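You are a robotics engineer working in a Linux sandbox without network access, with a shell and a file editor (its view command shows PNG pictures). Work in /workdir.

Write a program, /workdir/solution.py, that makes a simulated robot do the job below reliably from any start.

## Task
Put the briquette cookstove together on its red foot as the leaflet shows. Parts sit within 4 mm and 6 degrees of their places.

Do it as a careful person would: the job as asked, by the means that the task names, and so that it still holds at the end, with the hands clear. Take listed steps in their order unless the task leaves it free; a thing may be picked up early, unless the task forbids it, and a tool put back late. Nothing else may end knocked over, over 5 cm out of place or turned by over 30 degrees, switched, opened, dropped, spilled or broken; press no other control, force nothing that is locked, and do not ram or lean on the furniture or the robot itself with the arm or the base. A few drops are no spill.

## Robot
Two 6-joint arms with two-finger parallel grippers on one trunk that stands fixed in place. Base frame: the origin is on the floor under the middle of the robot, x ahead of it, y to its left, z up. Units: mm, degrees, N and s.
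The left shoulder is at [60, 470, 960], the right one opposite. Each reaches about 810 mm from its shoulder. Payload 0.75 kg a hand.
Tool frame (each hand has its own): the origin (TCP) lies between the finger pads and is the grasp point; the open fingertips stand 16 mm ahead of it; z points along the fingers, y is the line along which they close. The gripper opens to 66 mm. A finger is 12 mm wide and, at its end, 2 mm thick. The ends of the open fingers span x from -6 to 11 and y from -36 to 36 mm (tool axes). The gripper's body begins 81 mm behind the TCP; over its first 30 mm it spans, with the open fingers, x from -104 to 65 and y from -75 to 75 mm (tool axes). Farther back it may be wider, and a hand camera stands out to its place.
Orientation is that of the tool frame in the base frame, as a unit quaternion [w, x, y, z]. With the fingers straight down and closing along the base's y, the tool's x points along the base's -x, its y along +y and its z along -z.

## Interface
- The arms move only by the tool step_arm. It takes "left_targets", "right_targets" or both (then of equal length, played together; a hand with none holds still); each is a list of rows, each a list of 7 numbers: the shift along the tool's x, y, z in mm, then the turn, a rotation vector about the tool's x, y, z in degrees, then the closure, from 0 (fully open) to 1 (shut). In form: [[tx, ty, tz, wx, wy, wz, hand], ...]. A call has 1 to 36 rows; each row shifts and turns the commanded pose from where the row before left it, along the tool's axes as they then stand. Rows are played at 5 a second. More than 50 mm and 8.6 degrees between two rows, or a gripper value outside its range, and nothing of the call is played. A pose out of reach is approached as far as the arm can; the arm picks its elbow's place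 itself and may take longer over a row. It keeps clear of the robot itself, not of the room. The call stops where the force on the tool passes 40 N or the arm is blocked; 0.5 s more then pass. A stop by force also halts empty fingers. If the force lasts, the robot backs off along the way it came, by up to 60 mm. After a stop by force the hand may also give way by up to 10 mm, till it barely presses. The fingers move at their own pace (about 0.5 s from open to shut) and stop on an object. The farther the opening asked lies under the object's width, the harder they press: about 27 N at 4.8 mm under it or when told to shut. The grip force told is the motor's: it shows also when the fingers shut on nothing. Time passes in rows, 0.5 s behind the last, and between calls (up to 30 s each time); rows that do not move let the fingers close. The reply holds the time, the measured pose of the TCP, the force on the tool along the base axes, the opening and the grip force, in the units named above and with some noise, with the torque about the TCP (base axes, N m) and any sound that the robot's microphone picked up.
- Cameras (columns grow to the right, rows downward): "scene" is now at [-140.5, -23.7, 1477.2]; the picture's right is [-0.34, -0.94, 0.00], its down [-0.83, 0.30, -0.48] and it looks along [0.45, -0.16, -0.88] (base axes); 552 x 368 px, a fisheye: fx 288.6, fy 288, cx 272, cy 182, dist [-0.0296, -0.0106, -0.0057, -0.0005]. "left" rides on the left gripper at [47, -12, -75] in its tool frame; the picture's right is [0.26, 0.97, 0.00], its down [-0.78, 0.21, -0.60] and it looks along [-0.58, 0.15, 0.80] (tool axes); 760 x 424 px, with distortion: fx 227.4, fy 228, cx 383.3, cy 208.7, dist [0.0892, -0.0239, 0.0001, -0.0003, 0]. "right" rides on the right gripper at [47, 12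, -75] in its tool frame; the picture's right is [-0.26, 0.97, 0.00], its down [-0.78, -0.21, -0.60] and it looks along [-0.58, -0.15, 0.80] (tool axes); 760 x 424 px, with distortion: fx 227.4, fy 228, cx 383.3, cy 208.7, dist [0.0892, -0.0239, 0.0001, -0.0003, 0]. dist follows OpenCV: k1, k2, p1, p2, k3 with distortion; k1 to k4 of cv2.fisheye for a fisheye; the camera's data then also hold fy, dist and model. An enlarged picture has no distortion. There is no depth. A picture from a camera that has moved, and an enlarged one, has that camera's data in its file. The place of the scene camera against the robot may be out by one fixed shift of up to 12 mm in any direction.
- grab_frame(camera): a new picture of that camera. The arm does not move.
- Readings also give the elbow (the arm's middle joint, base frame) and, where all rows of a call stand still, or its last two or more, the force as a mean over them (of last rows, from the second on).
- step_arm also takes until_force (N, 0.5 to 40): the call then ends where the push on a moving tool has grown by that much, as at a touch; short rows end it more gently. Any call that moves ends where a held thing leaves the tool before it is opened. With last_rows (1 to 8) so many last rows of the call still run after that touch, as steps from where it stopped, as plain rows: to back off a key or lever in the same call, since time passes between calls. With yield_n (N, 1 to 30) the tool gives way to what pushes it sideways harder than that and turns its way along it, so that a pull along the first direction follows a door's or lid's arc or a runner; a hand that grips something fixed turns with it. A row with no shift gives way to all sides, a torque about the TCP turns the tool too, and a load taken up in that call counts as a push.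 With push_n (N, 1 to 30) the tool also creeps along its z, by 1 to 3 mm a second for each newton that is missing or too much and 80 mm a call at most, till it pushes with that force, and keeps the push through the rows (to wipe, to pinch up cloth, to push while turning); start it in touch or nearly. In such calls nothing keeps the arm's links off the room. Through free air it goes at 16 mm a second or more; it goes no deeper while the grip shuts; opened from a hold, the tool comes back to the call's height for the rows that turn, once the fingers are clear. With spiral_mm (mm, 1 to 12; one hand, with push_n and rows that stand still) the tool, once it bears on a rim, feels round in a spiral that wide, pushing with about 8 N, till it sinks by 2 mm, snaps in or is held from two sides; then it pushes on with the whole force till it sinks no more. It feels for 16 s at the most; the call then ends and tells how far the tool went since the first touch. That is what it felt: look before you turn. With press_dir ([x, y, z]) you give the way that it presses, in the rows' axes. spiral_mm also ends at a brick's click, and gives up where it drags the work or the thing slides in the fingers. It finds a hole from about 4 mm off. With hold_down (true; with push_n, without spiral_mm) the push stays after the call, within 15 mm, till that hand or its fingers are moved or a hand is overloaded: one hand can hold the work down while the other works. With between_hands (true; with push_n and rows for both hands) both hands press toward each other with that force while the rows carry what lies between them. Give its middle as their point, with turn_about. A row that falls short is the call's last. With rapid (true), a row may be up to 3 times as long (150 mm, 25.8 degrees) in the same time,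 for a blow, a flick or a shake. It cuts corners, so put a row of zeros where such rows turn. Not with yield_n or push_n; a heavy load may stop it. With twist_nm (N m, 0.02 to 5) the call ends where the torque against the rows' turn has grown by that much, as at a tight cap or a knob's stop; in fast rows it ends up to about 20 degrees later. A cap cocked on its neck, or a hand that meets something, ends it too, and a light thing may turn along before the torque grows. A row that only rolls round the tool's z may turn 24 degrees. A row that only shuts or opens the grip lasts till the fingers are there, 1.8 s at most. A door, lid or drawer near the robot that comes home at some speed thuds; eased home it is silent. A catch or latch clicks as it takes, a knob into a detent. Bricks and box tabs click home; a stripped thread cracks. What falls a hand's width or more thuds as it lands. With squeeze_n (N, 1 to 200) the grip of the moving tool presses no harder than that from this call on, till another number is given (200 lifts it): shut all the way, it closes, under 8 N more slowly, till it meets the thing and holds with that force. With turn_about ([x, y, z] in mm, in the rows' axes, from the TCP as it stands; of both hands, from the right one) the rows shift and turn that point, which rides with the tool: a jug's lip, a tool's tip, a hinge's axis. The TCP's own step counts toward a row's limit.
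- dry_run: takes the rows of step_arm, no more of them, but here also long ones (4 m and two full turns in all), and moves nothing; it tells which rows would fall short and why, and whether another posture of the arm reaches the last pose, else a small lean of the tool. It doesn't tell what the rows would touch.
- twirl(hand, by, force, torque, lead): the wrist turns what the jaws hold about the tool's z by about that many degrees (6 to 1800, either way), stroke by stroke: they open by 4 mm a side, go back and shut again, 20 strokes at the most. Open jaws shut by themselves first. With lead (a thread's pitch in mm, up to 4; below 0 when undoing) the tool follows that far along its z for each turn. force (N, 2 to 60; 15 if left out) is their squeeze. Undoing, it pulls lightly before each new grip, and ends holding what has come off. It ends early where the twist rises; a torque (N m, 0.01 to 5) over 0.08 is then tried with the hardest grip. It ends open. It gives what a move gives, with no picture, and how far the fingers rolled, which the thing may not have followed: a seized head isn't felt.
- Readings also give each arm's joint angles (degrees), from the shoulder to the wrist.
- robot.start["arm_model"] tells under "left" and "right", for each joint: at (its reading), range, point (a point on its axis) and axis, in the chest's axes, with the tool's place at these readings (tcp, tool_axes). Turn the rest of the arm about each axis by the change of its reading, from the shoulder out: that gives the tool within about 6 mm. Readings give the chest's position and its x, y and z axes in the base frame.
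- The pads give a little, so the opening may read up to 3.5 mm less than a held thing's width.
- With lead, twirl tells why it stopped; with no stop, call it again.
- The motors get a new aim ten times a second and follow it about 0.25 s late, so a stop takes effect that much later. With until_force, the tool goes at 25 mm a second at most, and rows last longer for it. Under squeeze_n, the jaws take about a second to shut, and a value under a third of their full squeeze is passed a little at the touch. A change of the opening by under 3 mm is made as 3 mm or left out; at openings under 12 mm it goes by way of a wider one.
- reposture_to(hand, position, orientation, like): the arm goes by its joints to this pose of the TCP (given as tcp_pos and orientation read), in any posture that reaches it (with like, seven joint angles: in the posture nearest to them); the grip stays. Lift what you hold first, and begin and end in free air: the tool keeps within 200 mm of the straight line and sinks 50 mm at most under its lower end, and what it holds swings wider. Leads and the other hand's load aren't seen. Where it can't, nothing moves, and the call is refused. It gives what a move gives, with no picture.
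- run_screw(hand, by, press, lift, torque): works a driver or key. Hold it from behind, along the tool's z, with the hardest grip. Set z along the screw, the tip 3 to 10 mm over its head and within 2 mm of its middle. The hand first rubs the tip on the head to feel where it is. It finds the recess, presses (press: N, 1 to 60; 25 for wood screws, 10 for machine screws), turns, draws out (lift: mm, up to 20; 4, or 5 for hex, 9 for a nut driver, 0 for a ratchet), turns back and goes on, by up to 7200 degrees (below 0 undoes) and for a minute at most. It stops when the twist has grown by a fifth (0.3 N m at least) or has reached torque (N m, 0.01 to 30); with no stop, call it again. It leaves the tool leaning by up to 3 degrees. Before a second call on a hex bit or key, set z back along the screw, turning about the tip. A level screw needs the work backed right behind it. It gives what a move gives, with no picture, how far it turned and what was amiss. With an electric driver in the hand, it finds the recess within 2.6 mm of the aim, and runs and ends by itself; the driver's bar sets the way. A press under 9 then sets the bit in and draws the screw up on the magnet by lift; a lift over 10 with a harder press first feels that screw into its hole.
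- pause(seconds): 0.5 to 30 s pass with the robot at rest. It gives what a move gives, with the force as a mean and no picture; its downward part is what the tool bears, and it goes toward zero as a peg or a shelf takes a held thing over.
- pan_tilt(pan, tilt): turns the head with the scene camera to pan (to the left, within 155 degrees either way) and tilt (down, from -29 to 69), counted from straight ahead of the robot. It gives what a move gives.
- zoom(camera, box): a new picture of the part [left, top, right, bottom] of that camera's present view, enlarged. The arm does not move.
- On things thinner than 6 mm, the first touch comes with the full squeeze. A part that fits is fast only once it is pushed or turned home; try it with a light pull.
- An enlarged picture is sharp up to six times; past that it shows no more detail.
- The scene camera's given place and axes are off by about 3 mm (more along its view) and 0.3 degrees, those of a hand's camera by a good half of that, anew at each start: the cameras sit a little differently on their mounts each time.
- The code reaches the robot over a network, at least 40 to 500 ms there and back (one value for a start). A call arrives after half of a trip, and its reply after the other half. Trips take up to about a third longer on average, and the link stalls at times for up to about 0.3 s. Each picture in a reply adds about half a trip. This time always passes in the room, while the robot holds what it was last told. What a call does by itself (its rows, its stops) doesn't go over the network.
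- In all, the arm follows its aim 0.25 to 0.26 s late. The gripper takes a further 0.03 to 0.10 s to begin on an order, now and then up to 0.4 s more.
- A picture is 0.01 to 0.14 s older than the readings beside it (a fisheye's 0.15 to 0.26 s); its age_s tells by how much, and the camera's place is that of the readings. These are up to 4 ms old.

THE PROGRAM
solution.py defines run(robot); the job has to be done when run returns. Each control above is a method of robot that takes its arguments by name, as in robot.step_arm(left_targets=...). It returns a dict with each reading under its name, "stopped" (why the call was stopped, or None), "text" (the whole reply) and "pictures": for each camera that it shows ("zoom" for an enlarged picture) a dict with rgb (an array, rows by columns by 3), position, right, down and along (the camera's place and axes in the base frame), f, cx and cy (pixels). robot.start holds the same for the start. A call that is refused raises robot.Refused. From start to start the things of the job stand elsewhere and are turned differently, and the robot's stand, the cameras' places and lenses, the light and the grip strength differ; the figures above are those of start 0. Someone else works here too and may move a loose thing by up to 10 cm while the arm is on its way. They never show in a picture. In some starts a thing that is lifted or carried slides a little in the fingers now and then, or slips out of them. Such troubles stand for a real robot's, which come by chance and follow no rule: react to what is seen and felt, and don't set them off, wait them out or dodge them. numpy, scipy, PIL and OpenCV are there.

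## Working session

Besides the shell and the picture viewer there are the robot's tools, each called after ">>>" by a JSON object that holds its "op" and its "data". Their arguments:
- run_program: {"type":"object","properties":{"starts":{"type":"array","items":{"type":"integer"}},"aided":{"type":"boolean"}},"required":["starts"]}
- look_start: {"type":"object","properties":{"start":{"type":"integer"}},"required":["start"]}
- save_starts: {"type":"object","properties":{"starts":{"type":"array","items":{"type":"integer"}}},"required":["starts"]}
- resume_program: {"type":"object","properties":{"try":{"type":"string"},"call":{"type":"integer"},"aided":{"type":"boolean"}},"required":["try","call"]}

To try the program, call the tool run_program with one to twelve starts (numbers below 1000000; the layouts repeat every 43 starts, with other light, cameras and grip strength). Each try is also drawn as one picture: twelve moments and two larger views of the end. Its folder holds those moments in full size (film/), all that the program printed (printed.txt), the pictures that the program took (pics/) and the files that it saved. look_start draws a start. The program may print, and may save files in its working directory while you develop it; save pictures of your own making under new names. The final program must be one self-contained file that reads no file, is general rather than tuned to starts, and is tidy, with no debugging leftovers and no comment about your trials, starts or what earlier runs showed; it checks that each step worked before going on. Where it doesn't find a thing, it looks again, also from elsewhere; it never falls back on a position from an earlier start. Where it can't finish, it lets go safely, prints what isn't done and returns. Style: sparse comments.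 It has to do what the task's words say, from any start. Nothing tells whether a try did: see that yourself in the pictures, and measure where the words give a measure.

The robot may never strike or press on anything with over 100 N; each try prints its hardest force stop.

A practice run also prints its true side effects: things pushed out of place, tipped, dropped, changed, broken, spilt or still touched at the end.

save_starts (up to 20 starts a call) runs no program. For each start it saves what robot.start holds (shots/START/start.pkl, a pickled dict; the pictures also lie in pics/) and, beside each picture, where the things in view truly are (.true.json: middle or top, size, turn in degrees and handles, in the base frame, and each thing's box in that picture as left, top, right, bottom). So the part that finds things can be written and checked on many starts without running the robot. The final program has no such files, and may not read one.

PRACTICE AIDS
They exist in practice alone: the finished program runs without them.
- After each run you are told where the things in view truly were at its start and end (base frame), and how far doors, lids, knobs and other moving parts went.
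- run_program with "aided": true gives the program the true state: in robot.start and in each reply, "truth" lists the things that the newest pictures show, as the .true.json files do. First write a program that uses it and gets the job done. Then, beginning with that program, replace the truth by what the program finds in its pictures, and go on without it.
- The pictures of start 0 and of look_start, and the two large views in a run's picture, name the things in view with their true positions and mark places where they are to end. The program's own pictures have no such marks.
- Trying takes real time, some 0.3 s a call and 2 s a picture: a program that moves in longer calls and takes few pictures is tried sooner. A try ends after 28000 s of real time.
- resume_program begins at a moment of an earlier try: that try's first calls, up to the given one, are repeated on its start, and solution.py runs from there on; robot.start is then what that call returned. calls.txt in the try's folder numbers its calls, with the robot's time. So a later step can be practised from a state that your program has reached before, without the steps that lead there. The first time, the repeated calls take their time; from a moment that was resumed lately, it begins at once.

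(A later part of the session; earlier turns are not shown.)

```bash
cd /workdir && sed -n 1,250p src/f_bench.py
```

```text
# ---------------------------------------------------------------- the workbench: seeing and travelling

# Of each thing: the radius and height of its blot when it is loose on the table, and the turn after which it looks the same.
BLOTS = dict(foot=(78, 12, 120), grate=(52, 10, 120), ring=(54, 14, 120), block=(42, 20, 180), holder=(42, 12, 180),
             liner=(42, 36, 0), jacket=(56, 50, 0), cup=(30, 11, 0), pillar=(12, 6, 360), rest=(18, 5, 360))
# In the leaflet's order: what each part rests on, and how far from its axis and how high.
SEATS = dict(cup=('foot', 0, 14), pillar=('foot', SOCKET_RADIUS, 14.7), grate=('foot', 0, 66.7), liner=('grate', 0, 4.4),
             jacket=('grate', 0, 4.7), ring=('jacket', 0, 92.4), rest=('ring', SLOT_RADIUS, 13))
# The slender parts stand in a rack, at this height; out of it they lie flat.
RACKS = dict(block=('pillar', 6), holder=('rest', 10))
LAYS = dict(pillar=pose(rot_y(90), (-31, 0, 5.8)), rest=pose(rot_y(90) @ rot_z(90), (-31, 0, 3)))
LOOKOUTS = (400, 400, 0), (500, 330, -60)


def on_table(thing, x, y, yaw):
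    return flat(x, y, TABLE, yaw) @ LAYS.get(thing.name, np.eye(4))


def stances(part):
    """The turns in which a part may have come to rest after a fall."""
    standing = [rot_z(yaw) for yaw in range(0, KINDS[part.name].period, 30)]
    if part.name not in LAYS:
        return standing
    lying = [rot_z(yaw) @ rot_y(lean) @ roll for yaw in range(0, 360, 30) for lean in (55, 90, 125) for roll in standing[::3]]
    return standing + lying + [R @ rot_y(180) for R in standing]


def middle_of(body):
    return apply(body.world(), body.shape.centre)


def around(points, margin):
    return np.vstack([points + margin * s * e for e in np.eye(3) for s in (1, -1)])


def ghost(part, T):
    return Node(part.name, T, None, part.shape)


def hidden(points, eye, solids):
    return (first_hit(solids, eye, unit(points - eye), -0.5)[0] < norm(points - eye) - 25).mean()


def clearance(movers, obstacles, table=True):
    """The least gap between two sets of bodies, beyond their margins."""
    gap = 80.0
    placed = [(o.shape, o.world()) for o in obstacles]
    centres = np.array([apply(W, shape.centre) for shape, W in placed]).reshape(-1, 3)
    radii = np.array([shape.radius + shape.margin for shape, _ in placed])
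    for shape, W in ((body.shape, body.world()) for body in movers):
        P = apply(W, shape.points)
        if table:
            gap = min(gap, P[:, 2].min() - TABLE - shape.margin)
        for i in np.flatnonzero(norm(centres - apply(W, shape.centre)) - radii - shape.radius - shape.margin < gap):
            near = P[norm(P - centres[i]) < radii[i] + gap + shape.margin]
            if len(near):
                other, frame = placed[i]
                gap = min(gap, other.distance(apply(inv(frame), near)).min() - shape.margin - other.margin)
    return gap


class Bench:
    def __init__(self, robot):
        self.robot, self.belief, self.shapes = robot, Belief(), make_shapes()
        self.left, self.right = self.arms = [Arm(robot, self.belief, side) for side in (1, -1)]
        self.lenses = dict(robot.start['pictures'])
        self.things = {name: self.add(name) for name in BLOTS if name not in LAYS}
        self.stock = {name: [thing] for name, thing in self.things.items()}
        for name in LAYS:
            rack = self.rack_of(name)
            self.stock[name] = [self.add(name, T, rack, (0.5, 0.5, 0, 1.2, 1.2, 1.5)) for T in self.places(name, rack)]
        self.parts, self.missing, self.lifted, self.dead_ends = [], list(self.things.values()), set(), []
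        self.fixtures = [Node('platform', shape=make_platform())]
        self.scene = None
        for arm in self.arms:
            self.gauge(arm, View(self.lenses[arm.name], arm.camera))

    def other(self, arm):
        return self.arms[arm is self.left]

    def carrier(self):
        return next((arm for arm in self.arms if arm.held), None)

    def add(self, name, T=np.eye(4), parent=None, spread=(0,) * 6):
        return self.belief.add(Node(name, T, parent, self.shapes[name]), spread)

    def group(self, node):
        return [p for p in self.parts if p.rides_on(node)]

    def apart_from(self, node):
        return [p for p in self.parts if not p.rides_on(node)]

    def loose(self):
        return [p for p in self.parts if p.parent is None]

    def solids(self):
        return self.parts + self.left.bodies() + self.right.bodies()

    def rack_of(self, name):
        return next((self.things[rack] for rack, (content, _) in RACKS.items() if content == name), None)

    def places(self, name, support):
        """Where such parts stand on that rack or support."""
        if support.name in RACKS:
            return [flat(0, k * RACK_PITCH, RACKS[support.name][1]) for k in (-1, 0, 1)]
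        _, radius, height = SEATS[name]
        turn = flat(0, 0, 0, yaw_of(self.things['foot'].T) - yaw_of(support.world()) if name == 'ring' else 0)
        return [turn @ pose(rot_z(a), polar(radius, a, height)) for a in (THIRDS if radius else (0,))]

    def vacant(self, name, support):
        taken = [p.T[:3, 3] for p in self.parts if p.name == name and p.parent is support]
        return [T for T in self.places(name, support) if all(norm(T[:3, 3] - p) > 25 for p in taken)]

    def set_loose(self, thing, T, shift, turn):
        self.belief.reset(thing, T, None)
        self.belief.stir(thing, shift, turn)

    # ------------------------------------------------------------ pictures

    def snap(self, camera, points=None):
        """A new picture, enlarged round the points if there are any."""
        if points is None:
            pic = self.robot.grab_frame(camera=camera.name)['pictures'][camera.name]
        else:
            lens = View(self.lenses[camera.name], camera)
            uv = np.clip(lens.project(points), 0, lens.size - 1)
            frame = np.array([1.0, 1.0]) if camera is self.scene else lens.size / lens.size[1]
            half = frame * np.clip((np.ptp(uv, axis=0) / 2 / frame).max() + 6, 36, lens.size[1] / 2 - 2)
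            middle = np.clip((uv.min(0) + uv.max(0)) / 2, half, lens.size - 1 - half)
            box = [int(v) for v in (*(middle - half), *(middle + half))]
            pic = self.robot.zoom(camera=camera.name, box=box)['pictures']['zoom']
        for arm in self.arms:
            if camera is arm.camera:
                arm.follow(camera_pose(pic) @ inv(arm.mount))
        return View(pic, camera)

    def extent(self, bodies, margin=0.0):
        return around(np.vstack([apply(b.world(), b.shape.corners) for b in bodies]), margin)

    def doubt(self, body, camera):
        spread = self.belief.spread(body, camera)
        return norm(spread[:3]) + np.radians(norm(spread[3:])) * body.shape.radius

    def fit(self, views, focus, bodies=None):
        """The best of a fit from the present belief and fits after ever narrower searches; it is not yet adopted."""
        def new():
            return Fit(self.belief, views, bodies or self.parts, self.solids())

        fit = new().refine((2.5, 1.5, 1)).judge(focus)
        if fit.merit < GOOD or max(self.doubt(body, view.camera) for view in views for body in focus) > 8:
            wide = new().search().refine().judge(focus)
            fit = better(fit, wide, 0)
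            for x in wide.rivals:
                if fit.merit < GOOD:
                    fit = better(fit, new().move(x).refine().judge(focus))
        for within in (6, 2.5):
            if fit.merit < GOOD:
                fit = better(fit, new().move(fit.x).search(within=within).refine((within / 2, 1.3, 1)).judge(focus))
        return fit

    def loose_fit(self, views, focus):
        """A fit that allows for hands that are further off than believed, and for a part that has slid in the fingers."""
        state, carrier, fits = self.belief.state(), next((arm for arm in self.arms if arm.held in focus), None), []
        for arm in self.arms:
            self.belief.loosen(arm.hand, (3, 3, 3, 1, 1, 1))
        if carrier and len(focus) > 1:
            for view in views:
                fit = self.fit([view], [body for body in focus if body is not carrier.held], self.apart_from(carrier.held))
                if not fit.missed:
                    fit.adopt()
        for slide in (0, -9, -18, 9):
            if carrier:
                self.belief.reset(carrier.held, carrier.taken @ flat(0, 0, slide), carrier.hand)
                self.belief.loosen(carrier.held, (4.5, 1, 4.5, 3, 10, 3), carrier.hand.T)
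            fits.append(self.fit(views, focus))
            if fits[-1].merit > GOOD or not carrier:
                break
        self.belief.restore(state)
        return max(fits, key=lambda f: f.merit)

    def gauge(self, arm, view=None):
        """Finds the fingertips in the hand's own picture, till it is known how the camera sits."""
        if self.belief.spread(arm.camera, arm.hand)[:3].max() > 0.6:
            view, bodies = view or self.snap(arm.camera), arm.bodies()
            fit = Fit(self.belief, [view], bodies[:2], self.parts + bodies).search().refine()
            seen = sum(t.confirmed(0.9).mean() > 0.78 for t in fit.traces) == 2
            fit.undo()
            if seen:
                fit.adopt()
            note('gauge', arm.name, seen, unscrew(inv(arm.mount) @ arm.camera.T), self.belief.spread(arm.camera, arm.hand) * 10)

    def look(self, cameras, focus, points):
        """Fits all that the cameras see round the points. The bodies in focus have to be where they are believed to be."""
        for thing in self.loose():
            self.belief.stir(thing, 0.15, 0.1)
        views = [self.snap(c, None if max(self.doubt(b, c) for b in focus) > 14 else points) for c in cameras]
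        fit = self.fit(views, focus)
        if fit.merit < GOOD:
            fit = better(fit, self.loose_fit(views, focus))
        if fit.missed:
            raise Unseen('the %s is not seen where it should be' % fit.missed[0].name)
        fit.adopt()
        doubted = [thing for thing in self.loose() if fit.refutes(thing)]
        for thing in doubted:
            self.belief.stir(thing, 3, 2)
        if doubted:
            self.review()

    # ------------------------------------------------------------ the survey

    def overview(self, test):
        """Enlarged views of the whole table, and the loose things for which the test of their fit holds."""
        views = [self.snap(self.scene, [(x, y + dy, TABLE) for x in (330, 760) for dy in (-250, 250)]) for y in (380, 0, -380)]
        fit = Fit(self.belief, views, self.parts, self.solids()).refine((1.5,))
        picked = [thing for thing in self.loose() if test(fit, thing)]
        fit.undo()
        return views, picked

    def review(self):
        for thing in self.overview(lambda fit, thing: fit.refutes(thing, 4))[1]:
            raise Trouble('the %s has been moved' % thing.name)

    def survey(self):
        """With the empty hands out of the way, finds every loose thing that is not where it was last seen."""
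        for arm in self.arms:
            self.park(arm)
        if self.scene is None:
            self.face_table()
        self.map = TableMap(self.snap(self.scene), self.solids())
        views, moved = self.overview(lambda fit, thing: fit.support(thing)[1] >= 20 and not fit.confirms(thing))
        for thing in moved:
            self.lose(thing)
        self.seek(self.map, views, {self.scene, self.second_eye()})
        for (x, y, heading), arm in product(LOOKOUTS, self.arms):
            if self.missing and not self.carrier():
                self.travel(arm, tool((x, y * arm.side, 1020), heading * arm.side, 0))
                view = self.take_bearings(arm.camera)
                self.seek(TableMap(view, self.solids()), [view], {arm.camera})
                self.park(arm)

    def take_bearings(self, camera):
        view = self.snap(camera)
        Fit(self.belief, [view], self.parts, self.solids()).search().refine().undo().adopt()
        return view

    def second_eye(self):
        """One picture does not tell how a fallen part lies, so a hand's camera is brought to where it fell."""
        places = [np.r_[middle_of(part)[:2], TABLE + 45] for part in self.missing if part in self.lifted]
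```

```bash
cd /workdir && sed -n 250,470p src/f_bench.py
```

```text
        places = [np.r_[middle_of(part)[:2], TABLE + 45] for part in self.missing if part in self.lifted]
        if not places or self.carrier():
            return self.scene
        arm = min(self.arms, key=lambda a: norm(a.shoulder - places[0]))
        camera = self.watch(arm, around(places[0], 40), self.other(arm).bodies(), self.map.eye)
        self.take_bearings(camera)
        return camera

    def face_table(self):
        self.robot.pan_tilt(pan=0, tilt=48)
        self.robot.pause(seconds=0.5)
        pic = self.lenses['scene'] = self.robot.grab_frame(camera='scene')['pictures']['scene']
        self.scene = self.belief.add(Node('scene', camera_pose(pic)), (6, 6, 6, 0.3, 0.3, 0.3))
        self.fixtures.append(TableMap(View(pic, self.scene), self.solids()).find_leaflet())

    def lose(self, thing):
        self.parts = self.apart_from(thing)
        self.missing.append(thing)

    def give_up_place(self, thing):
        self.dead_ends.append(middle_of(thing))
        self.lose(thing)

    def seek(self, table, views, cameras):
        """Takes the best guess for each missing thing. A place where a closer look did not find it counts less."""
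        for thing in sorted(self.missing, key=lambda t: t.name in LAYS):
            group = [thing] + [p for parts in self.stock.values() for p in parts
                               if p is not thing and p.rides_on(thing) and p not in self.missing]
            state, best = self.belief.state(), (0.62 if thing.name in LAYS else 0.55, None)
            for fit, handicap in chain(self.guess_places(group, cameras), self.guess_spots(group, table, views, cameras),
                                       self.guess_falls(thing, table, cameras)):
                handicap += 0.15 * sum(norm(middle_of(thing) - place) < 15 for place in self.dead_ends)
                share = fit.confirms(thing) * self.is_plausible(thing) * fit.rating(thing) - handicap
                note('find', thing.name, middle_of(thing), lean_of(thing.world()), share, handicap, fit.support(thing)[1], fit.firmness(thing))
                best = max(best, (share, fit.undo()), key=lambda b: b[0])
                self.belief.restore(state)
                if share > 0.85:
                    break
            if best[1]:
                best[1].adopt()
                self.parts += group
                self.missing.remove(thing)

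    def guess_places(self, group, cameras):
        """A part that got away may stand in a free place nearby, or lean in its mouth."""
        part, solids = group[0], self.solids() + group
        supports = {self.rack_of(part.name), self.things[SEATS[part.name][0]]} & set(self.parts) if part.parent else ()
        for support in supports:
            for offset in self.vacant(part.name, support):
                if norm((apply(support.world(), offset[:3, 3]) - middle_of(part))[:2]) < 60:
                    views = [self.snap(camera, self.extent([ghost(part, support.world() @ offset)], 35)) for camera in cameras]
                    for rise, spread, handicap in ((0, (1, 1, 1, 1.5, 1.5, 3), -0.05), (9, (1.5, 1.5, 4, 12, 12, 5), 0.05)):
                        self.belief.reset(part, shifted(offset, UP * rise), support, spread)
                        yield Fit(self.belief, views, self.parts + group, solids).search().refine(), handicap

    def rough_guess(self, views, group):
        fit = Fit(self.belief, views, group, self.solids() + group).search(1200).refine((5, 2.5, 1.5))
        (share, count), T = fit.support(), group[0].T
        fit.undo()
        return share * min(count / 60, 1), T

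    def close_fit(self, views, group):
        thing, solids, period = group[0], self.solids() + group, BLOTS[group[0].name][2]
        Fit(self.belief, views, group, solids).search(1200).refine((4, 2))
        if period == 120:
            thing.T = self.best_twist(views, [thing], solids, range(-60, 60, 3))
        if len(group) > 1:
            thing.T = self.best_twist(views, group, solids, range(0, 360, period or 360))
        return Fit(self.belief, views, group, solids).refine()

    def guess_spots(self, group, table, views, cameras):
        """Where the thing may stand or lie flat on the bare table."""
        thing, guesses, state = group[0], [], self.belief.state()
        (radius, height, period), last = BLOTS[thing.name], thing.world()[:2, 3]
        spots = table.spots(thing.shape.material, radius, height, self.solids(), self.map.edge)
        for spot in sorted(spots, key=lambda s: norm(s - last) > 40):
            if all(norm(other.T[:2, 3] - spot) > 40 for other in self.loose()):
                view = min(views, key=lambda v: norm(v.project(np.r_[spot, TABLE]) - v.size / 2))
                for yaw in range(0, period or 1, 30):
                    self.set_loose(thing, on_table(thing, *spot, yaw), 22, 10 if period else 0)
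                    guesses.append(self.rough_guess([view], group))
                if max(share for share, _ in guesses) > 0.75:
                    break
        self.belief.restore(state)
        for _, T in sorted(guesses, key=lambda g: -g[0])[:3]:
            self.set_loose(thing, T, 5, 3 if period else 0)
            yield self.close_fit([self.snap(camera, self.extent(group, 15)) for camera in cameras], group), 0

    def guess_falls(self, part, table, cameras):
        """A part that has been lifted may have fallen so that it stands, lies or leans on other things."""
        def put(T, shift, turn):
            spread = shift, shift, shift, turn, turn, turn * (KINDS[part.name].period > 15)
            self.belief.reset(part, T, None)
            self.belief.loosen(part, spread, T @ pose(p=part.shape.centre))

        if part not in self.lifted:
            return
        for point in table.glimpses(part.shape.material, BLOTS[part.name][0], self.solids(), self.map.edge, middle_of(part)[:2]):
            views, guesses = [self.snap(camera, around(point, part.shape.radius + 40)) for camera in cameras], []
            for R in stances(part):
                T = pose(R, point - R @ part.shape.centre)
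                while clearance([ghost(part, T)], self.parts) < -2:
                    T = shifted(T, 3 * unit(table.eye - point))
                put(T, 10, 12)
                guesses.append(self.rough_guess(views, [part]))
            for _, T in sorted(guesses, key=lambda g: -g[0])[:2]:
                put(T, 4, 6)
                yield self.close_fit(views, [part]), 0.05

    def is_plausible(self, thing):
        """Whether it is on the table, rests on something there, reaches into nothing and is not its twin seen again."""
        (x, y, _), give = middle_of(thing), 6 if thing.name in LAYS else 12
        if any(p.name == thing.name and norm(middle_of(p) - middle_of(thing)) < 5.5 for p in self.parts):
            return False
        gap = clearance([thing], self.parts + self.fixtures)
        return bool(thing.parent) or (x > self.map.edge - 10 and abs(y) < 720 and abs(gap) < give)

    def best_twist(self, views, bodies, solids, yaws):
        """The first body's pose, turned about its axis to where the views show the most edges, inner ones too."""
        body, T, scores = bodies[0], bodies[0].T, []
        for yaw in yaws:
            body.T = T @ flat(0, 0, 0, yaw)
            scores.append(np.concatenate([[0], *(t.detail() for t in traces_of(views, bodies, solids))]).mean())
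        body.T = T
        return T @ flat(0, 0, 0, yaws[np.argmax(scores)])

    # ------------------------------------------------------------ travelling

    def obstacles(self, arm):
        return self.apart_from(arm.hand) + self.fixtures + self.other(arm).bodies()

    def room(self, arm, q, obstacles, table=True):
        hand = Node('hand', arm.model(q))
        load = [Node(p.name, p.T, hand, p.shape) for p in self.group(arm.hand)]
        return clearance(arm.bodies_at(q, hand, max(arm.opening, arm.asked)) + load, obstacles, table)

    def raised(self, arm, T, height, back=0):
        """Joints for T lifted to that height and drawn back by so much, or further and more upright as the reach needs."""
        T = shifted(T, UP * max(height - T[2, 3], 0))
        inward = unit((arm.shoulder - T[:3, 3]) * (1, 1, 0))
        for pull, tilt in product(range(back, 300, 15), (0, 10, 20)):
            q = arm.joints_for(shifted(T @ pose(rot_y(tilt)), pull * inward))
            if q is not None:
                return q
        return arm.q

    def route(self, arm, T):
        """The lowest way to T that keeps well clear, and by how much it falls short of that. A hemmed-in hand backs out first."""
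        goal, obstacles = arm.reach(T), self.obstacles(arm)
        wanted = (30 if arm.held else 18) + (1.5 * norm(self.belief.spread(arm.hand, self.scene)[:3]) if self.scene else 0)
        ends = [(arm.model(q)[:3, 3], self.room(arm, q, obstacles)) for q in (arm.q, goal)]
        far, best = norm(arm.miss(T)[:2]) > 120, (np.inf, None)
        lowest = max(min(arm.hand.T[2, 3], T[2, 3]), TABLE + 145 * (far and not arm.held))
        for (back, shortfall), rise in product(((0, 0), (50, 3), (100, 3)), (0, 30, 60, 90, 120, 160, 200, 250, 300)):
            if best[0] <= shortfall:
                break
            height = lowest + rise
            way = [arm.q, *(self.raised(arm, arm.hand.T, z, back) for z in (0, height)), self.raised(arm, T, height), goal]
            if far:
                way.insert(3, self.raised(arm, arm.model((way[2] + way[3]) / 2), height))
            for a, b in zip(way, way[1:]):
                for q in np.linspace(a, b, int(np.abs(b - a).max() / 2.5) + 2)[1:]:
                    p = arm.model(q)[:3, 3]
                    needed = min(wanted, *(gap + 0.2 * norm((p - end)[:2]) - 2 for end, gap in ends))
                    shortfall = max(shortfall, needed - self.room(arm, q, obstacles))
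            best = min(best, (shortfall, way), key=lambda w: w[0])
        return best

    def travel(self, arm, T, first=True):
        """Goes to T, after sending the other arm away if it is in the way or would be hemmed in."""
        goal, other = arm.reach(T), self.other(arm)
        if first and self.room(arm, goal, other.bodies(), False) < 30:
            self.park(other, False)
        shortfall, way = self.route(arm, T)
        if first and shortfall > 2:
            self.park(other, False)
            shortfall, way = self.route(arm, T)
        if shortfall > 10:
            raise Trouble('there is no clear way for the %s hand' % arm.name)
        arm.play([b for a, b in zip(way, way[1:]) if np.abs(b - a).max() > 0.3] or [goal], 16 if arm.held else 30)
        arm.free_lag = arm.lag

    def park(self, arm, first=True):
        T = tool((280, 590 * arm.side, 1030), 28 * arm.side, 0)
        if norm(arm.miss(T)) > 30 and not arm.held:
            self.travel(arm, T, first)

    def watch(self, arm, target, ghosts, eye):
        """Posts the idle hand where its camera sees the target points past the ghosts, from another side than eye."""
        middle = target.mean(0)
        solids = self.apart_from(self.other(arm).hand) + self.fixtures + ghosts
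        posts = []
        for turn, distance, elevation, sight in product(range(-60, 61, 15), (220, 270, 330), (20, 30, 42), (42, 54)):
            heading = bearing(middle - arm.shoulder) + turn
            camera = middle + distance * polar(-np.cos(np.radians(elevation)), heading, np.sin(np.radians(elevation)))
            T = tool(camera, heading, 90 - elevation - sight) @ pose(p=-arm.mount[:3, 3])
            cost = 0.5 * arm.strain(T) + distance / 200 + elevation / 40 + 1.5 * (unit(camera - middle) @ unit(eye - middle)) ** 2
            posts.append((cost + 0.5 * min(norm(arm.miss(T)) / 60, 1), T, camera))
        best = (np.inf, None)
        for cost, T, camera in sorted(posts, key=lambda p: p[0]):
            if cost >= best[0]:
                break
            cost += 4 * (hidden(target, camera, solids) + hidden(target, eye, arm.bodies(T, OPEN)))
            if cost < best[0] and clearance(arm.bodies(T, OPEN), solids) > 28 and self.route(arm, T)[0] < 5:
                best = (cost, T)
        if best[1] is None:
            self.park(arm, False)
            return self.scene
        if norm(unscrew(inv(arm.hand.T) @ best[1]) * (1, 1, 1, 5, 5, 5)) > 25:
            self.travel(arm, best[1], False)
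        if arm.asked < OPEN:
            arm.fingers(OPEN)
        return arm.camera
```

```bash
cd /workdir && cat src/e_arm.py; sed -n 283,303p src/g_job.py; cat dev/stack.py
```

```text
# ---------------------------------------------------------------- the arms

class Trouble(Exception):
    """A step that did not work out."""


class Unseen(Trouble):
    """A thing is not where it was believed to be."""


UPPER, FORE, WRIST, BEND = 305.9, 300.0, 199.8, 11.23
LOWEST, HIGHEST = np.array([-170, -100, 24, -165, 14, -168]), np.array([170, 68, 170, 165, 120, 168])
PLAY = np.array([0.13, 1.2, 0.24, 0.1, 0.08, 0.1])
OFFSETS = np.array([1.3, 0.5, 0.5, 3.5, 2.5, 2, 7, 5, 2])
OPEN = 66.0


def tool(p, heading, tilt):
    """Fingers down, closing level, and leant by tilt so that they point towards the heading."""
    return pose(rot_z(heading) @ rot_y(180 - tilt), p)


class Arm:
    """One arm. Its joint offsets and the shift of its base are learnt from what its camera sees."""

    def __init__(self, robot, belief, side):
        start = robot.start
        self.robot, self.belief, self.side, self.name = robot, belief, side, 'left' if side > 0 else 'right'
        self.shoulder = np.add(start['chest position'], (60, 470 * side, 0))
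        self.error = np.zeros(9)
        belief.add(self, self.error)
        self.commanded = self.pose_in(start)
        self.q = self.inverse(self.commanded)
        self.hand = belief.add(Node('hand', self.commanded), (0.6, 0.6, 0.6, 0.2, 0.2, 0.2))
        self.distrust()
        self.mount = inv(self.commanded) @ camera_pose(start['pictures'][self.name])
        self.camera = belief.add(Node(self.name, self.mount, self.hand), (1.4, 1.4, 2.2, 0.25, 0.25, 0.25))
        self.shapes = make_finger(1), make_finger(-1), make_palm(side), make_link(FORE, 38), make_link(UPPER, 38)
        self.lag, self.heading = np.array([0, -0.7, 0.2, 0, -0.2, 0]), np.zeros(6)
        self.free_lag = self.lag
        self.opening = self.asked = start[self.name + '_opening']
        self.held = self.grip = self.taken = None
        self.setbacks = 0

    def nudge(self, d):
        self.error = self.error + d

    def distrust(self):
        """Allows for as much error in the joints and the base as an arm has before anything is learnt."""
        root = np.zeros((len(self.belief.cov), 9))
        root[self.at], root[self.hand.at] = np.diag(OFFSETS), self.sensitivity(self.q) * OFFSETS
        self.belief.cov += root @ root.T

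    def pose_in(self, reply):
        w, x, y, z = reply[self.name + '_orientation']
        return pose(Rotation.from_quat([x, y, z, w]).as_matrix(), reply[self.name + '_tcp_pos'])

    def frames(self, q):
        upper = pose(rot_z(q[0]) @ rot_y(q[1] + BEND), self.shoulder)
        fore = pose(rot_z(q[0]) @ rot_y(q[1] + q[2]), apply(upper, UPPER * UP))
        R = fore[:3, :3] @ rot_z(q[3]) @ rot_y(q[4]) @ rot_z(q[5])
        return pose(R, apply(fore, FORE * UP) + WRIST * R[:, 2]), fore, upper

    def inverse(self, T):
        d = T[:3, 3] - WRIST * T[:3, 2] - self.shoulder
        span = np.clip(norm(d), 20, UPPER + FORE - 0.01)
        rise = np.degrees(np.arctan2(norm(d[:2]), d[2]))
        upper = rise - np.degrees(np.arccos((UPPER ** 2 + span ** 2 - FORE ** 2) / (2 * UPPER * span)))
        fore = rise + np.degrees(np.arccos((FORE ** 2 + span ** 2 - UPPER ** 2) / (2 * FORE * span)))
        M = (rot_z(bearing(d)) @ rot_y(fore)).T @ T[:3, :3]
        wrist = bearing(M[:, 2]), lean_of(M), bearing((-M[2, 0], M[2, 1]))
        return np.array([bearing(d), upper - BEND, fore - upper + BEND, *wrist])

    def model(self, q):
        return shifted(self.frames(q + self.error[:6])[0], self.error[6:])

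    def sensitivity(self, q):
        back = inv(self.model(q))
        turns = [unscrew(back @ self.model(q + 0.1 * e)) * 10 for e in np.eye(6)]
        return np.c_[np.transpose(turns), np.vstack([back[:3, :3], np.zeros((3, 3))])]

    def joints_for(self, T):
        """The joint readings at which the hand is truly at T, or None."""
        residual = inv(self.model(self.q)) @ self.hand.T
        q = self.inverse(shifted(T @ inv(residual), -self.error[6:])) - self.error[:6]
        return q if ((q > LOWEST) & (q < HIGHEST)).all() else None

    def strain(self, T):
        """How awkward the posture for T is: little when easy, infinite when out of reach."""
        q = self.joints_for(T)
        if q is None:
            return np.inf
        over = (52 - q[2]) / 14, (q[2] - 150) / 10, (abs(q[3]) - 50) / 40, (38 - q[4]) / 12, (abs(q[5]) - 110) / 30
        return (np.maximum(over, 0) ** 2).sum() + (q[5] / 200) ** 2

    def bodies(self, T=None, opening=None):
        """The arm's own solids, as it is or as it would be at T."""
        q = self.q if T is None else self.reach(T)
        return self.bodies_at(q, self.hand if T is None else Node('hand', T), self.opening if opening is None else opening)

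    def bodies_at(self, q, hand, opening):
        _, fore, upper = self.frames(q)
        frames = flat(0, opening / 2, 0), flat(0, -opening / 2, 0), np.eye(4), fore, upper
        return [Node(self.name, *body) for body in zip(frames, (hand, hand, hand, None, None), self.shapes)]

    def gripper(self, T, opening):
        return self.bodies_at(self.q, Node('hand', T), opening)[:3]

    def follow(self, reading):
        """Carries the hand's estimated pose over to a new reading."""
        q = self.inverse(reading)
        old, new = self.model(self.q), self.model(q)
        step = unscrew(inv(old) @ new)
        way = norm(step[:3]) + 3 * norm(step[3:])
        kept = np.exp(-way / 200)
        G = kept * self.belief.twist(self.hand, self.hand.T)
        G[:, self.at] = self.sensitivity(q) - kept * self.sensitivity(self.q)
        self.belief.replace(self.hand, G)
        self.belief.loosen(self.hand, np.repeat([0.8, 0.25], 3) * np.sqrt(1 - kept ** 2 + 0.03 * min(way, 2)))
        self.hand.T, self.q = new @ screw(kept * unscrew(inv(old) @ self.hand.T)), q

    def take(self, reply):
        self.follow(self.pose_in(reply))
        self.opening = reply[self.name + '_opening']
        self.force = np.array(reply[self.name + '_wrist_force'])

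    def send(self, rows):
        closure = max(1 - self.asked / OPEN, 0.0)
        for i in range(0, len(rows), 36):
            batch = [[*map(float, row), closure] for row in rows[i:i + 36]]
            try:
                reply = self.robot.step_arm(**{self.name + '_targets': batch})
            except self.robot.Refused:
                self.fall_short()
            self.take(reply)
            if reply['stopped']:
                self.commanded = self.pose_in(reply)
                raise Trouble('the %s arm was %s' % (self.name, reply['stopped'].split(';')[0]))
            if 'out of reach' in reply['text']:
                self.fall_short()

    def fall_short(self):
        """The robot has cut the command down to what the arm can do."""
        self.commanded = self.frames(self.q + self.lag + PLAY * self.heading)[0]
        raise Trouble('the %s arm fell short' % self.name)

    def rows_to(self, T):
        step = unscrew(inv(self.commanded) @ T)
        n = int(max(norm(step[:3]) / 48, norm(step[3:]) / 8.4)) + 1
        self.commanded = T
        return [np.r_[rotvec(np.radians(step[3:]) * i / n).T @ step[:3], step[3:]] / n for i in range(n)]

    def play(self, way, pace=30.0):
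        """Moves through the joint readings of way, pace mm a row, leading each joint by its play and its learnt lag."""
        rows, q = [], self.q
        for goal in way:
            length = norm(self.model(goal)[:3, 3] - self.model(q)[:3, 3])
            n = int(max(length, 7 * np.abs(goal - q).max()) / pace) + 1
            self.heading = np.clip(self.heading + (goal - q) / 0.06, -1, 1)
            for point in np.linspace(q, goal, n + 1)[1:]:
                rows += self.rows_to(self.frames(point + self.lag + PLAY * self.heading)[0])
            q = goal
        self.send(rows + [np.zeros(6)])
        if np.abs(q - self.q).max() > 8:
            self.fall_short()
        self.lag = self.lag + 0.7 * np.clip(q - self.q, -1.5, 1.5)

    def reach(self, T):
        q = self.joints_for(T)
        if q is None:
            raise Trouble('a place is out of the %s arm\'s reach' % self.name)
        return q

    def straight(self, T, pace=12.0):
        start = self.hand.T
        step = unscrew(inv(start) @ T)
        n = int(norm(step[:3]) / 15) + 1
        self.play([self.reach(start @ screw(step * (i + 1) / n)) for i in range(n)], pace)

    def lift(self, height):
        """Goes straight up, and on till the sag under a load is made good."""
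        goal = shifted(self.hand.T, UP * height)
        for _ in range(3):
            self.straight(goal)
            if self.miss(goal)[2] > -7:
                break
        self.free_lag = self.lag

    def ease(self, T, point=(0, 0, 0)):
        """A short step that brings a point of the hand to its place, sparing the shoulder a reversal through its play."""
        goal = self.reach(T)
        back = self.q[1] - goal[1]
        if 0 < back < 0.6:
            J = adjoint(inv(pose(T[:3, :3].T, point))) @ self.sensitivity(goal)[:, :6] * np.c_[[3, 3, 0.5, 1.5, 1.5, 1.5]]
            goal = goal + back * np.insert(np.linalg.lstsq(np.delete(J, 1, 1), -J[:, 1], rcond=None)[0], 1, 1)
        self.play([goal], 8.0)

    def miss(self, T, point=(0, 0, 0)):
        return apply(self.hand.T, point) - apply(T, point)

    def descend(self, T, tolerance, point=(0, 0, 0), stride=12.0):
        """Comes down to T in ever shorter steps, then corrects until the point is within tolerance."""
        for _ in range(int(self.miss(T, point)[2] / stride) + 5):
            height = self.miss(T, point)[2]
            self.ease(shifted(T, UP * (max(height - stride, height / 3) if height > 6 else 0)), point)
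            if norm(self.miss(T, point) * (1, 1, 0.5)) < tolerance:
                return
            if self.force[2] > 18 and self.miss(T, point)[2] > max(height - 1, 3):
                raise Trouble('the %s hand has come down on something' % self.name)

    def wiggle(self, radius):
        """Leads the hand once round a small level circle."""
        start = self.commanded
        way = [shifted(start, polar(radius, a)) for a in range(0, 361, 45)] + [start, start]
        self.send([row for T in way for row in self.rows_to(T)])

    def relax(self):
        """Takes off whatever push the hand bears on things with."""
        self.heading, self.lag = np.zeros(6), self.free_lag
        self.play([self.q])
        self.lag = self.free_lag

    def fingers(self, opening):
        self.asked = opening
        self.send([np.zeros(6)] * 3)

    def is_gripping(self):
        return max(self.grip.width - 4.5, 1.0) < self.opening < self.grip.width + 4

    def is_empty(self):
        return self.opening < 0.8

    def overlap(self):
        """The share of the pads' span that is still on the held part."""
        slid = apply(inv(self.held.T), TIP)[2] - apply(inv(self.taken), TIP)[2]
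        return 1 - slid / (self.grip.top - self.grip.low)

    def free_spots(self, part, avoid=()):
        """Poses on the bare table within easy reach of the nearest arm, from the best. A slender part may lie any way round."""
        shoulder = min((arm.shoulder for arm in self.arms), key=lambda s: norm(s - part.world()[:3, 3]))
        easy, turns = (400, (0, 60, -60, 120, -120, 180)) if part.name in LAYS else (520, (0,))
        others, spots = self.apart_from(part), []
        for x, y in product(np.arange(self.map.edge + 75, 720, 30), range(-630, 631, 30)):
            out = (x, y) - shoulder[:2]
            if 300 < norm(out) < 640 and self.map.is_bare((x, y), part.shape.radius):
                ghosts = [ghost(part, on_table(part, x, y, bearing(out) + turn)) for turn in turns]
                gap = min(clearance(ghosts, others, False), clearance(ghosts, avoid, False) - 30)
                if gap > 15:
                    spots.append((max(norm(out) - easy, 0) / 50 - gap / 20 + norm((x, y) - middle_of(part)[:2]) / 300, ghosts))
        return [ghosts[k].T for k in range(len(turns)) for _, ghosts in sorted(spots, key=lambda s: s[0])]

    def put_down(self, arm, spots=()):
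        """Puts the held part on one of these spots, in its rack, or wherever there is room."""
        part, rack = arm.held, self.rack_of(arm.held.name)
        if rack in self.parts and not spots and self.place(arm, rack, self.vacant(part.name, rack)) is not None:
            return
        for spot in [*spots, *self.free_spots(part)]:
import sys, glob, re, numpy as np
from scipy.spatial.transform import Rotation as Ro
rows = []
for f in sorted(sum([glob.glob('/workdir/runs/%s_start*/log.txt' % r) for r in sys.argv[1:]], [])):
    P = {}
    for l in open(f).read().split('\n')[-17:]:
        m = re.match(r'\s*\d+\s+\d+ (\w+) \[(.*)\]\s*$', l)
        if m and m[1] not in ('left', 'right'): P.setdefault(m[1], []).append(np.array(m[2].split(), float))
    if P['ring'][0][2] < 850: continue
    foot = P['foot'][0]; yaw = lambda v: Ro.from_rotvec(np.radians(v[3:])).as_euler('zyx', degrees=True)[0]
    fy = yaw(foot); off = lambda n: np.hypot(*(P[n][0] - foot)[:2])
    e = [min(np.hypot(*(r[:2] - foot[:2] - 40 * np.array([np.cos(a), np.sin(a)]))) for a in np.radians(fy + np.array([0, 120, 240]))) for r in P['rest']]
    rows.append([off('grate'), off('jacket'), off('ring'), (yaw(P['ring'][0]) - fy + 60) % 120 - 60, max(e)])
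    print(f.split('/')[3], np.round(rows[-1], 1))
print(np.round(np.percentile(np.abs(rows), (50, 90, 100), axis=0), 1))
```

```bash
cd /workdir && export OMP_NUM_THREADS=1 OPENBLAS_NUM_THREADS=1 && python dev/stack.py 034 035 036 038; grep -h "released ring" runs/036_start106/log.txt
```

```text
034_start69 [0.5 0.9 1.2 0.8 1.7]
034_start70 [0.7 1.4 1.9 0.4 2.6]
034_start71 [0.2 1.  1.6 0.3 1.9]
034_start72 [ 0.   0.8  1.6 -0.5  2. ]
034_start86 [ 0.5  1.5  2.6 -0.3  2.9]
034_start87 [ 0.2  0.9  1.4 -0.5  1.9]
034_start88 [ 0.7  0.4  1.1 -1.5  2.3]
034_start89 [ 0.5  0.3  0.3 -0.5  0.7]
034_start90 [ 0.1  0.9  2.  -0.3  2.5]
034_start91 [ 0.1  0.6  0.4 -0.8  0.8]
034_start92 [0.  0.8 1.4 0.6 2. ]
034_start93 [0.5 0.4 0.9 1.3 1.8]
035_start100 [0.8 1.1 1.6 0.3 2. ]
035_start101 [0.3 0.9 1.9 0.2 2.2]
035_start102 [ 0.3  1.   1.7 -0.1  2. ]
035_start103 [0.2 1.  1.2 0.3 1.5]
035_start104 [0.2 0.4 0.7 0.2 1. ]
035_start105 [ 0.6  0.9  1.6 -0.3  2. ]
035_start94 [ 0.2  0.9  1.2 -0.1  1.5]
035_start95 [0.  0.6 1.2 0.2 1.6]
035_start96 [ 0.4  0.5  1.4 -0.3  1.8]
035_start97 [0.1 0.9 1.5 0.2 1.9]
035_start98 [ 0.7  0.7  0.9 -0.8  1.2]
035_start99 [ 0.4  1.   1.9 -0.2  2.2]
036_start106 [ 0.   0.7  1.4 -3.3  3.7]
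036_start107 [ 0.1  0.7  1.3 -0.4  1.8]
036_start108 [ 0.2  0.9  1.7 -0.2  1.9]
036_start109 [ 0.6  1.2  1.8 -0.5  2.4]
036_start110 [ 0.3  1.   1.8 -0.2  2.1]
036_start111 [0.1 0.9 1.3 0.1 1.5]
036_start112 [0.5 0.3 0.8 0.  1.2]
036_start113 [0.8 0.2 0.9 0.5 1.6]
036_start114 [ 0.2  1.   1.8 -0.8  2.3]
036_start115 [ 0.5  1.3  2.  -1.1  2.6]
036_start129 [ 0.   0.8  1.1 -1.1  2.1]
036_start130 [0.1 0.4 0.8 0.3 1.3]
038_start33 [ 0.3  0.4  0.9 -0.8  1.5]
038_start34 [0.6 1.2 2.  0.2 2.4]
[[0.3 0.9 1.4 0.3 1.9]
 [0.7 1.2 1.9 1.1 2.5]
 [0.8 1.5 2.6 3.3 3.7]]
553  657 released ring [ 0.4  0.5  0.1  0.   0.  -0. ] 0.95
686  826 released ring [ 0.5  0.4 -0.1 -0.  -0.  -0.4] 0.95
```

```bash
cd /workdir && cat src/b_shapes.py | sed -n 90,211p; cat dev/hook.py
```

```text
            mid = -(rays[:, :2] @ o) / aa
            miss = o @ o - mid ** 2 * aa
            half = np.sqrt(np.maximum((outer + grow) ** 2 - miss, 0) / aa)
            za, zb = (z0 - grow - eye[2]) / dz, (z1 + grow - eye[2]) / dz
            t0, t1 = np.maximum(np.minimum(za, zb), mid - half), np.minimum(np.maximum(za, zb), mid + half)
            if inner > max(grow, 0):
                hole = np.sqrt(np.maximum((inner - grow) ** 2 - miss, 0) / aa)
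                meet(t0, np.minimum(t1, mid - hole), material)
                t0 = np.maximum(t0, mid + hole)
            meet(t0, t1, material)
        for planes, material in self.blocks:
            slope, grow = rays @ planes[:, :3].T, self.margin if material == ROBOT else swell
            slope[np.abs(slope) < 1e-9] = 1e-9
            t = (grow - planes[:, 3] - planes[:, :3] @ eye) / slope
            meet(np.where(slope < 0, t, -np.inf).max(1), np.where(slope > 0, t, np.inf).min(1), material)
        return best, what

    def distance(self, P):
        best = np.full(len(P), np.inf)
        for x, y, outer, inner, z0, z1, _ in self.tubes:
            r = np.hypot(P[:, 0] - x, P[:, 1] - y)
            a = np.maximum(r - outer, inner - r) if inner else r - outer
            b = np.maximum(z0 - P[:, 2], P[:, 2] - z1)
            best = np.minimum(best, np.where((a > 0) & (b > 0), np.hypot(a, b), np.maximum(a, b)))
        for planes, _ in self.blocks:
            best = np.minimum(best, (P @ planes[:, :3].T + planes[:, 3]).max(1))
        return best

    def skin(self, gap):
        """Points spread over the surface."""
        axes = [np.arange(a - gap / 4, b + gap, gap) for a, b in zip(self.corners.min(0), self.corners.max(0))]
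        P = np.stack(np.meshgrid(*axes), -1).reshape(-1, 3)
        P = P[np.abs(self.distance(P)) < 0.6 * gap]
        for _ in range(3):
            d = self.distance(P)
            P = P - d[:, None] * unit(np.stack([self.distance(P + 0.01 * e) - d for e in np.eye(3)], 1))
        return P


THIRDS = (0, 120, 240)
SOCKET_RADIUS, SLOT_RADIUS, RACK_PITCH = 60.2, 40.0, 48.0


def make_shapes():
    foot = Shape(RED).tube(80, 0, 0, 14.4, rings=[(80, 0.5), (80, 13.3)])
    foot.tube(34.1, 30.3, 14, 17.6, material=BLACK, rings=[(34.1, 14.7), (34.1, 17.5), (30.3, 16.8), (30.3, 15.3)], wall=False)
    grate = Shape(BLACK).tube(52, 0, 0, 5, wall=False).tube(45, 39.5, 15, 18, rings=[], wall=False)
    grate.tube(46.4, 38.1, 5, 15.7, rings=[(46.4, 5), (46.4, 15.7), (38.1, 15.4), (38.1, 5)])
    ring = Shape(BLACK).tube(45.6, 40, 0, 8.5, rings=[(45.6, 0)], wall=False)
    ring.tube(56, 18, 8.5, 13.1, rings=[(56, 8.5), (56, 13.1)]).tube(22, 18, 13.1, 31)
    for a in THIRDS:
        at = polar(SOCKET_RADIUS, a)
        foot.tube(11, 6.3, 14, 32, at, BLACK, rings=[(11, 14.7), (11, 32), (6.1, 31.3)])
        grate.tube(11.4, 4.7, 0, 4.6, at)
        T = pose(rot_z(a), polar(SLOT_RADIUS, a))
        ring.box((26.6, 12.4), 13.1, 26, T).slot((22.5, 6.4), 25.3, T)
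    rest = Shape(STEEL)
    half = [(10.1, 0), (10.1, 18.5), (21, 30.3), (21, 39.7)]
    outline = np.array(half + [(-x, z) for x, z in half[::-1]])
    faces = [np.c_[outline[:, 0], np.full(8, y), outline[:, 1]] for y in (-3, 3)]
    rest.loop(faces[0]).loop(faces[1]).lines.extend(zip(*faces))
    rest.block(np.vstack([f[1:7] for f in faces])).block(np.vstack([f[[0, 1, 6, 7]] for f in faces]))
    pillar = Shape(BRASS).tube(5.8, 0, 0, 50.7).tube(3.7, 0, 50.7, 62.3, rings=[])
    pillar.tube(2.6, 0, 62.3, 64, rings=[(2.5, 64)], wall=False)
    block = Shape(WOOD).box((55, 150), 0, 26)
    holder = Shape(WOOD).box((55, 150), 0, 10)
    for k in (-1, 0, 1):
        block.rings.append((0, k * RACK_PITCH, 7, 26))
        holder.box((32, 17.5), 10, 22, flat(0, k * RACK_PITCH, 0))
    shapes = dict(
        foot=foot, grate=grate, ring=ring, rest=rest, block=block, holder=holder,
        cup=Shape(STEEL).tube(29, 26.2, 0, 22).tube(27, 0, 0, 3, rings=[], wall=False),
        pillar=pillar,
        liner=Shape(CLAY).tube(37, 29, 0, 72),
        jacket=Shape(STEEL).tube(50, 47, 0, 100))
    for shape in shapes.values():
        shape.points = shape.skin(np.clip(shape.radius / 9, 4, 8))
    return shapes


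def section(z, x0, x1, y0, y1):
    return [(x, y, z) for x in (x0, x1) for y in (y0, y1)]


def make_leaflet():
    sheet = np.array([(0, 210, 0), (0, -210, 0), (134, -210, 265), (134, 210, 265)])
    return Shape(PAPER, 8.0).loop(sheet).block(np.vstack([sheet, sheet[:2] + (193, 0, 0)]))


def make_platform():
    """The robot's own deck, of which the arms keep clear by themselves."""
    return Shape(ROBOT, 18.0).block(np.array(section(600, -200, 180, -620, 620) + section(820, -200, 180, -620, 620)))


TIP = np.array([3.3, 0, 17.2])


def make_finger(side):
    """Only the pointed end is true to shape; it shows as a black part does."""
    end, neck, *stem = (np.multiply(section(*cut), (1, side, 1)) for cut in (
        (TIP[2], TIP[0] - 5, TIP[0] + 5, -0.1, 1.5), (-35, -20.3, 18.1, 5, 25.8),
        (-37, -20, 17, 6.5, 26), (-47, -25, 26, 7.5, 33), (-54, -26, 24.5, 8.2, 33), (-59, -23, 18, 8.7, 33),
        (-60, -23, 18, 8.7, 31), (-81, -23, 18, 8.7, 31)))
    finger = Shape(BLACK, 2.0).block(np.vstack([end, neck])).loop(end[[0, 1, 3, 2]])
    finger.lines += zip(end, neck)
    finger.points = np.vstack([end, neck, finger.skin(4), Shape(ROBOT).block(np.vstack(stem[:4])).skin(9)])
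    return finger.block(np.vstack(stem[:4]), ROBOT).block(np.vstack(stem[4:]), ROBOT)


def make_palm(side):
    palm = Shape(ROBOT, 8.0)
    for z0, z1, *rest in ((-81, -113, -24, 24, -78, 78), (-113, -220, -30, 30, -30, 30), (-88, -140, -106, -58, -23, 23),
                          (-115, -145, -60, -30, -15, 15), (-72, -100, 42, 67, *sorted((-side * 2, -side * 26)))):
        palm.block(np.array(section(z0, *rest) + section(z1, *rest)))
    palm.points = np.vstack([palm.corners, palm.skin(16)])
    return palm


def make_link(length, radius):
    link = Shape(ROBOT, 12.0).tube(radius, 0, -20, length + 20)
    link.points = link.skin(30)
    return link


# ---- development hooks
import time, pickle, traceback
from PIL import Image
np.set_printoptions(suppress=True, linewidth=200, precision=1)
LOG = dict(n=0, calls=0, clock=0, t0=time.time())
def note(*a):
    with open('log.txt', 'a') as f:
        print('%3d %4.0f' % (LOG['calls'], LOG['clock']), *[round(float(x), 2) if isinstance(x, (float, np.floating)) else x for x in a], file=f)
def _draw(view, traces):
    im = np.ascontiguousarray((255 * (view.pic['rgb'] / 255.) ** .7).astype(np.uint8))
    for t in traces:
        if t.view is not view: continue
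        t.confirmed(.9)
        for p, o, s, ol in zip(t.uv, t.offset, t.strength, t.outline):
            good = abs(o) < max(1.2, .9 * t.scale) and s > .15
            c = ((0, 255, 0) if ol else (0, 200, 255)) if good else ((255, 0, 0) if ol else (255, 0, 255))
            cv2.circle(im, tuple(np.round(p * 16).astype(int)), 14, c, -1, cv2.LINE_AA, 4)
    return im[::-1, ::-1] if view.size[0] == 760 else im
_fit = Bench.fit
def _logged_fit(self, views, focus, *a, **k):
    before = [[inv(v.camera.world()) @ b.world() for v in views] for b in focus]
    doubt = [round(float(self.doubt(focus[0], v.camera)), 1) for v in views]
    t0 = time.process_time()
    f = _fit(self, views, focus, *a, **k)
    if f.merit < .75 and LOG.get('weak') != LOG['calls'] and LOG['calls']:
        LOG['weak'] = LOG['calls']; snapshot('weak', views=views, focus=focus)
    keep = self.belief.state(); self.belief.restore(f.after)
    LOG['n'] += 1; LOG['views'] = views
    ims = [_draw(v, f.traces) for v in views]; H = max(i.shape[0] for i in ims)
    Image.fromarray(np.hstack([np.pad(i, ((0, H - i.shape[0]), (0, 0), (0, 0))) for i in ims])).save('look%03d.jpg' % LOG['n'], quality=88)
    txt = ''
    for b, T0 in zip(focus, before):
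        for v, T in zip(views, T0):
            g, n = np.sum([(0, 0)] + [((t.confirmed(.9) & t.outline).sum(), t.outline.sum()) for t in f.traces if t.body is b and t.view is v], 0); s = g / max(n, 1); d = unscrew(inv(T) @ inv(v.camera.world()) @ b.world())
            txt += '|%s %.2f/%d d%.1f,%.1f' % (v.camera.name[0], s, n, norm(d[:3]), norm(d[3:]))
    note('   look%03d' % LOG['n'], '+'.join(b.name for b in focus), doubt, txt, 'all %.2f' % f.support()[0], 'm%.2f' % f.merit, 'firm', ' '.join('%.2f' % f.firmness(b) for b in focus))
    self.belief.restore(keep)
    return f
Bench.fit = _logged_fit
_play = Arm.play
PLAYS = []
def _logged_play(self, way, *a, **k):
    q0, h0, lag = self.q.copy(), self.heading.copy(), self.lag.copy()
    out = _play(self, way, *a, **k)
    PLAYS.append((self.name, LOG['calls'], q0, h0, lag, way[-1], self.heading.copy(), self.q.copy(), True, self.force))
    return out
Arm.play = _logged_play
class _Robot:
    def __init__(s, r): s._r = r; s.start = r.start; s.Refused = r.Refused
    def __getattr__(s, k):
        def call(**kw):
            out = getattr(s._r, k)(**kw); LOG['calls'] += 1; LOG['clock'] = out.get('clock', LOG['clock'])
            if out.get('stopped'): note('STOPPED', out['stopped'])
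            extra = [l for l in out.get('text', '').split('\n') if l.split(':')[0] not in out and k == 'step_arm']
            if 'out of reach' in out.get('text', ''): note('TEXT', 'out of reach')
            if extra and extra != LOG.get('extra'): note('TEXT', extra)
            if k == 'step_arm': LOG['extra'] = extra
            return out
        return call
_init = Bench.__init__
def _keep(self, robot):
    LOG['job'] = self; _init(self, robot)
Bench.__init__ = _keep
import io, os, gzip
class _Pick(pickle.Pickler):
    def persistent_id(s, o):
        if isinstance(o, _Robot): return ('robot',)
        if isinstance(o, type) and globals().get(o.__name__) is o and o.__module__ == Node.__module__: return ('class', o.__name__)
        if isinstance(o, Grip): return ('grip', tuple(o))
View.__getstate__ = lambda s: dict(pic=s.pic, camera=s.camera)
View.__setstate__ = lambda s, d: s.__init__(d['pic'], d['camera'])
def snapshot(tag, **objects):
    try:
        with gzip.open('snap%04d_%s.pkl' % (LOG['calls'], tag), 'wb', 1) as f: _Pick(f).dump(dict(job=LOG['job'], **objects))
    except Exception as e: note('no snapshot', repr(e))
def restore(path, robot=None):
    class U(pickle.Unpickler):
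        def persistent_load(s, p): return robot if p[0] == 'robot' else globals()[p[1]] if p[0] == 'class' else Grip(*p[1])
    return U(gzip.open(path)).load()
_note = note
def note(*a):
    _note(*a)
    if a[0] == 'TROUBLE': snapshot('trouble', views=LOG.get('views'))
    if a[0] == 'released': snapshot('released', views=LOG.get('views'))
_run = run
def run(robot):
    try:
        _run(_Robot(robot))
    except Exception:
        note(traceback.format_exc()); print('EXC', traceback.format_exc().strip().split('\n')[-1])
    job = LOG['job']; pickle.dump(PLAYS, open('plays.pkl', 'wb'))
    for a in job.arms: note(a.name, a.error, unscrew(inv(a.mount) @ a.camera.T), a.lag)
    for p in job.parts: note(p.name, unscrew(p.world()))
    note('real', time.time() - LOG['t0'], 'cpu', time.process_time())
```

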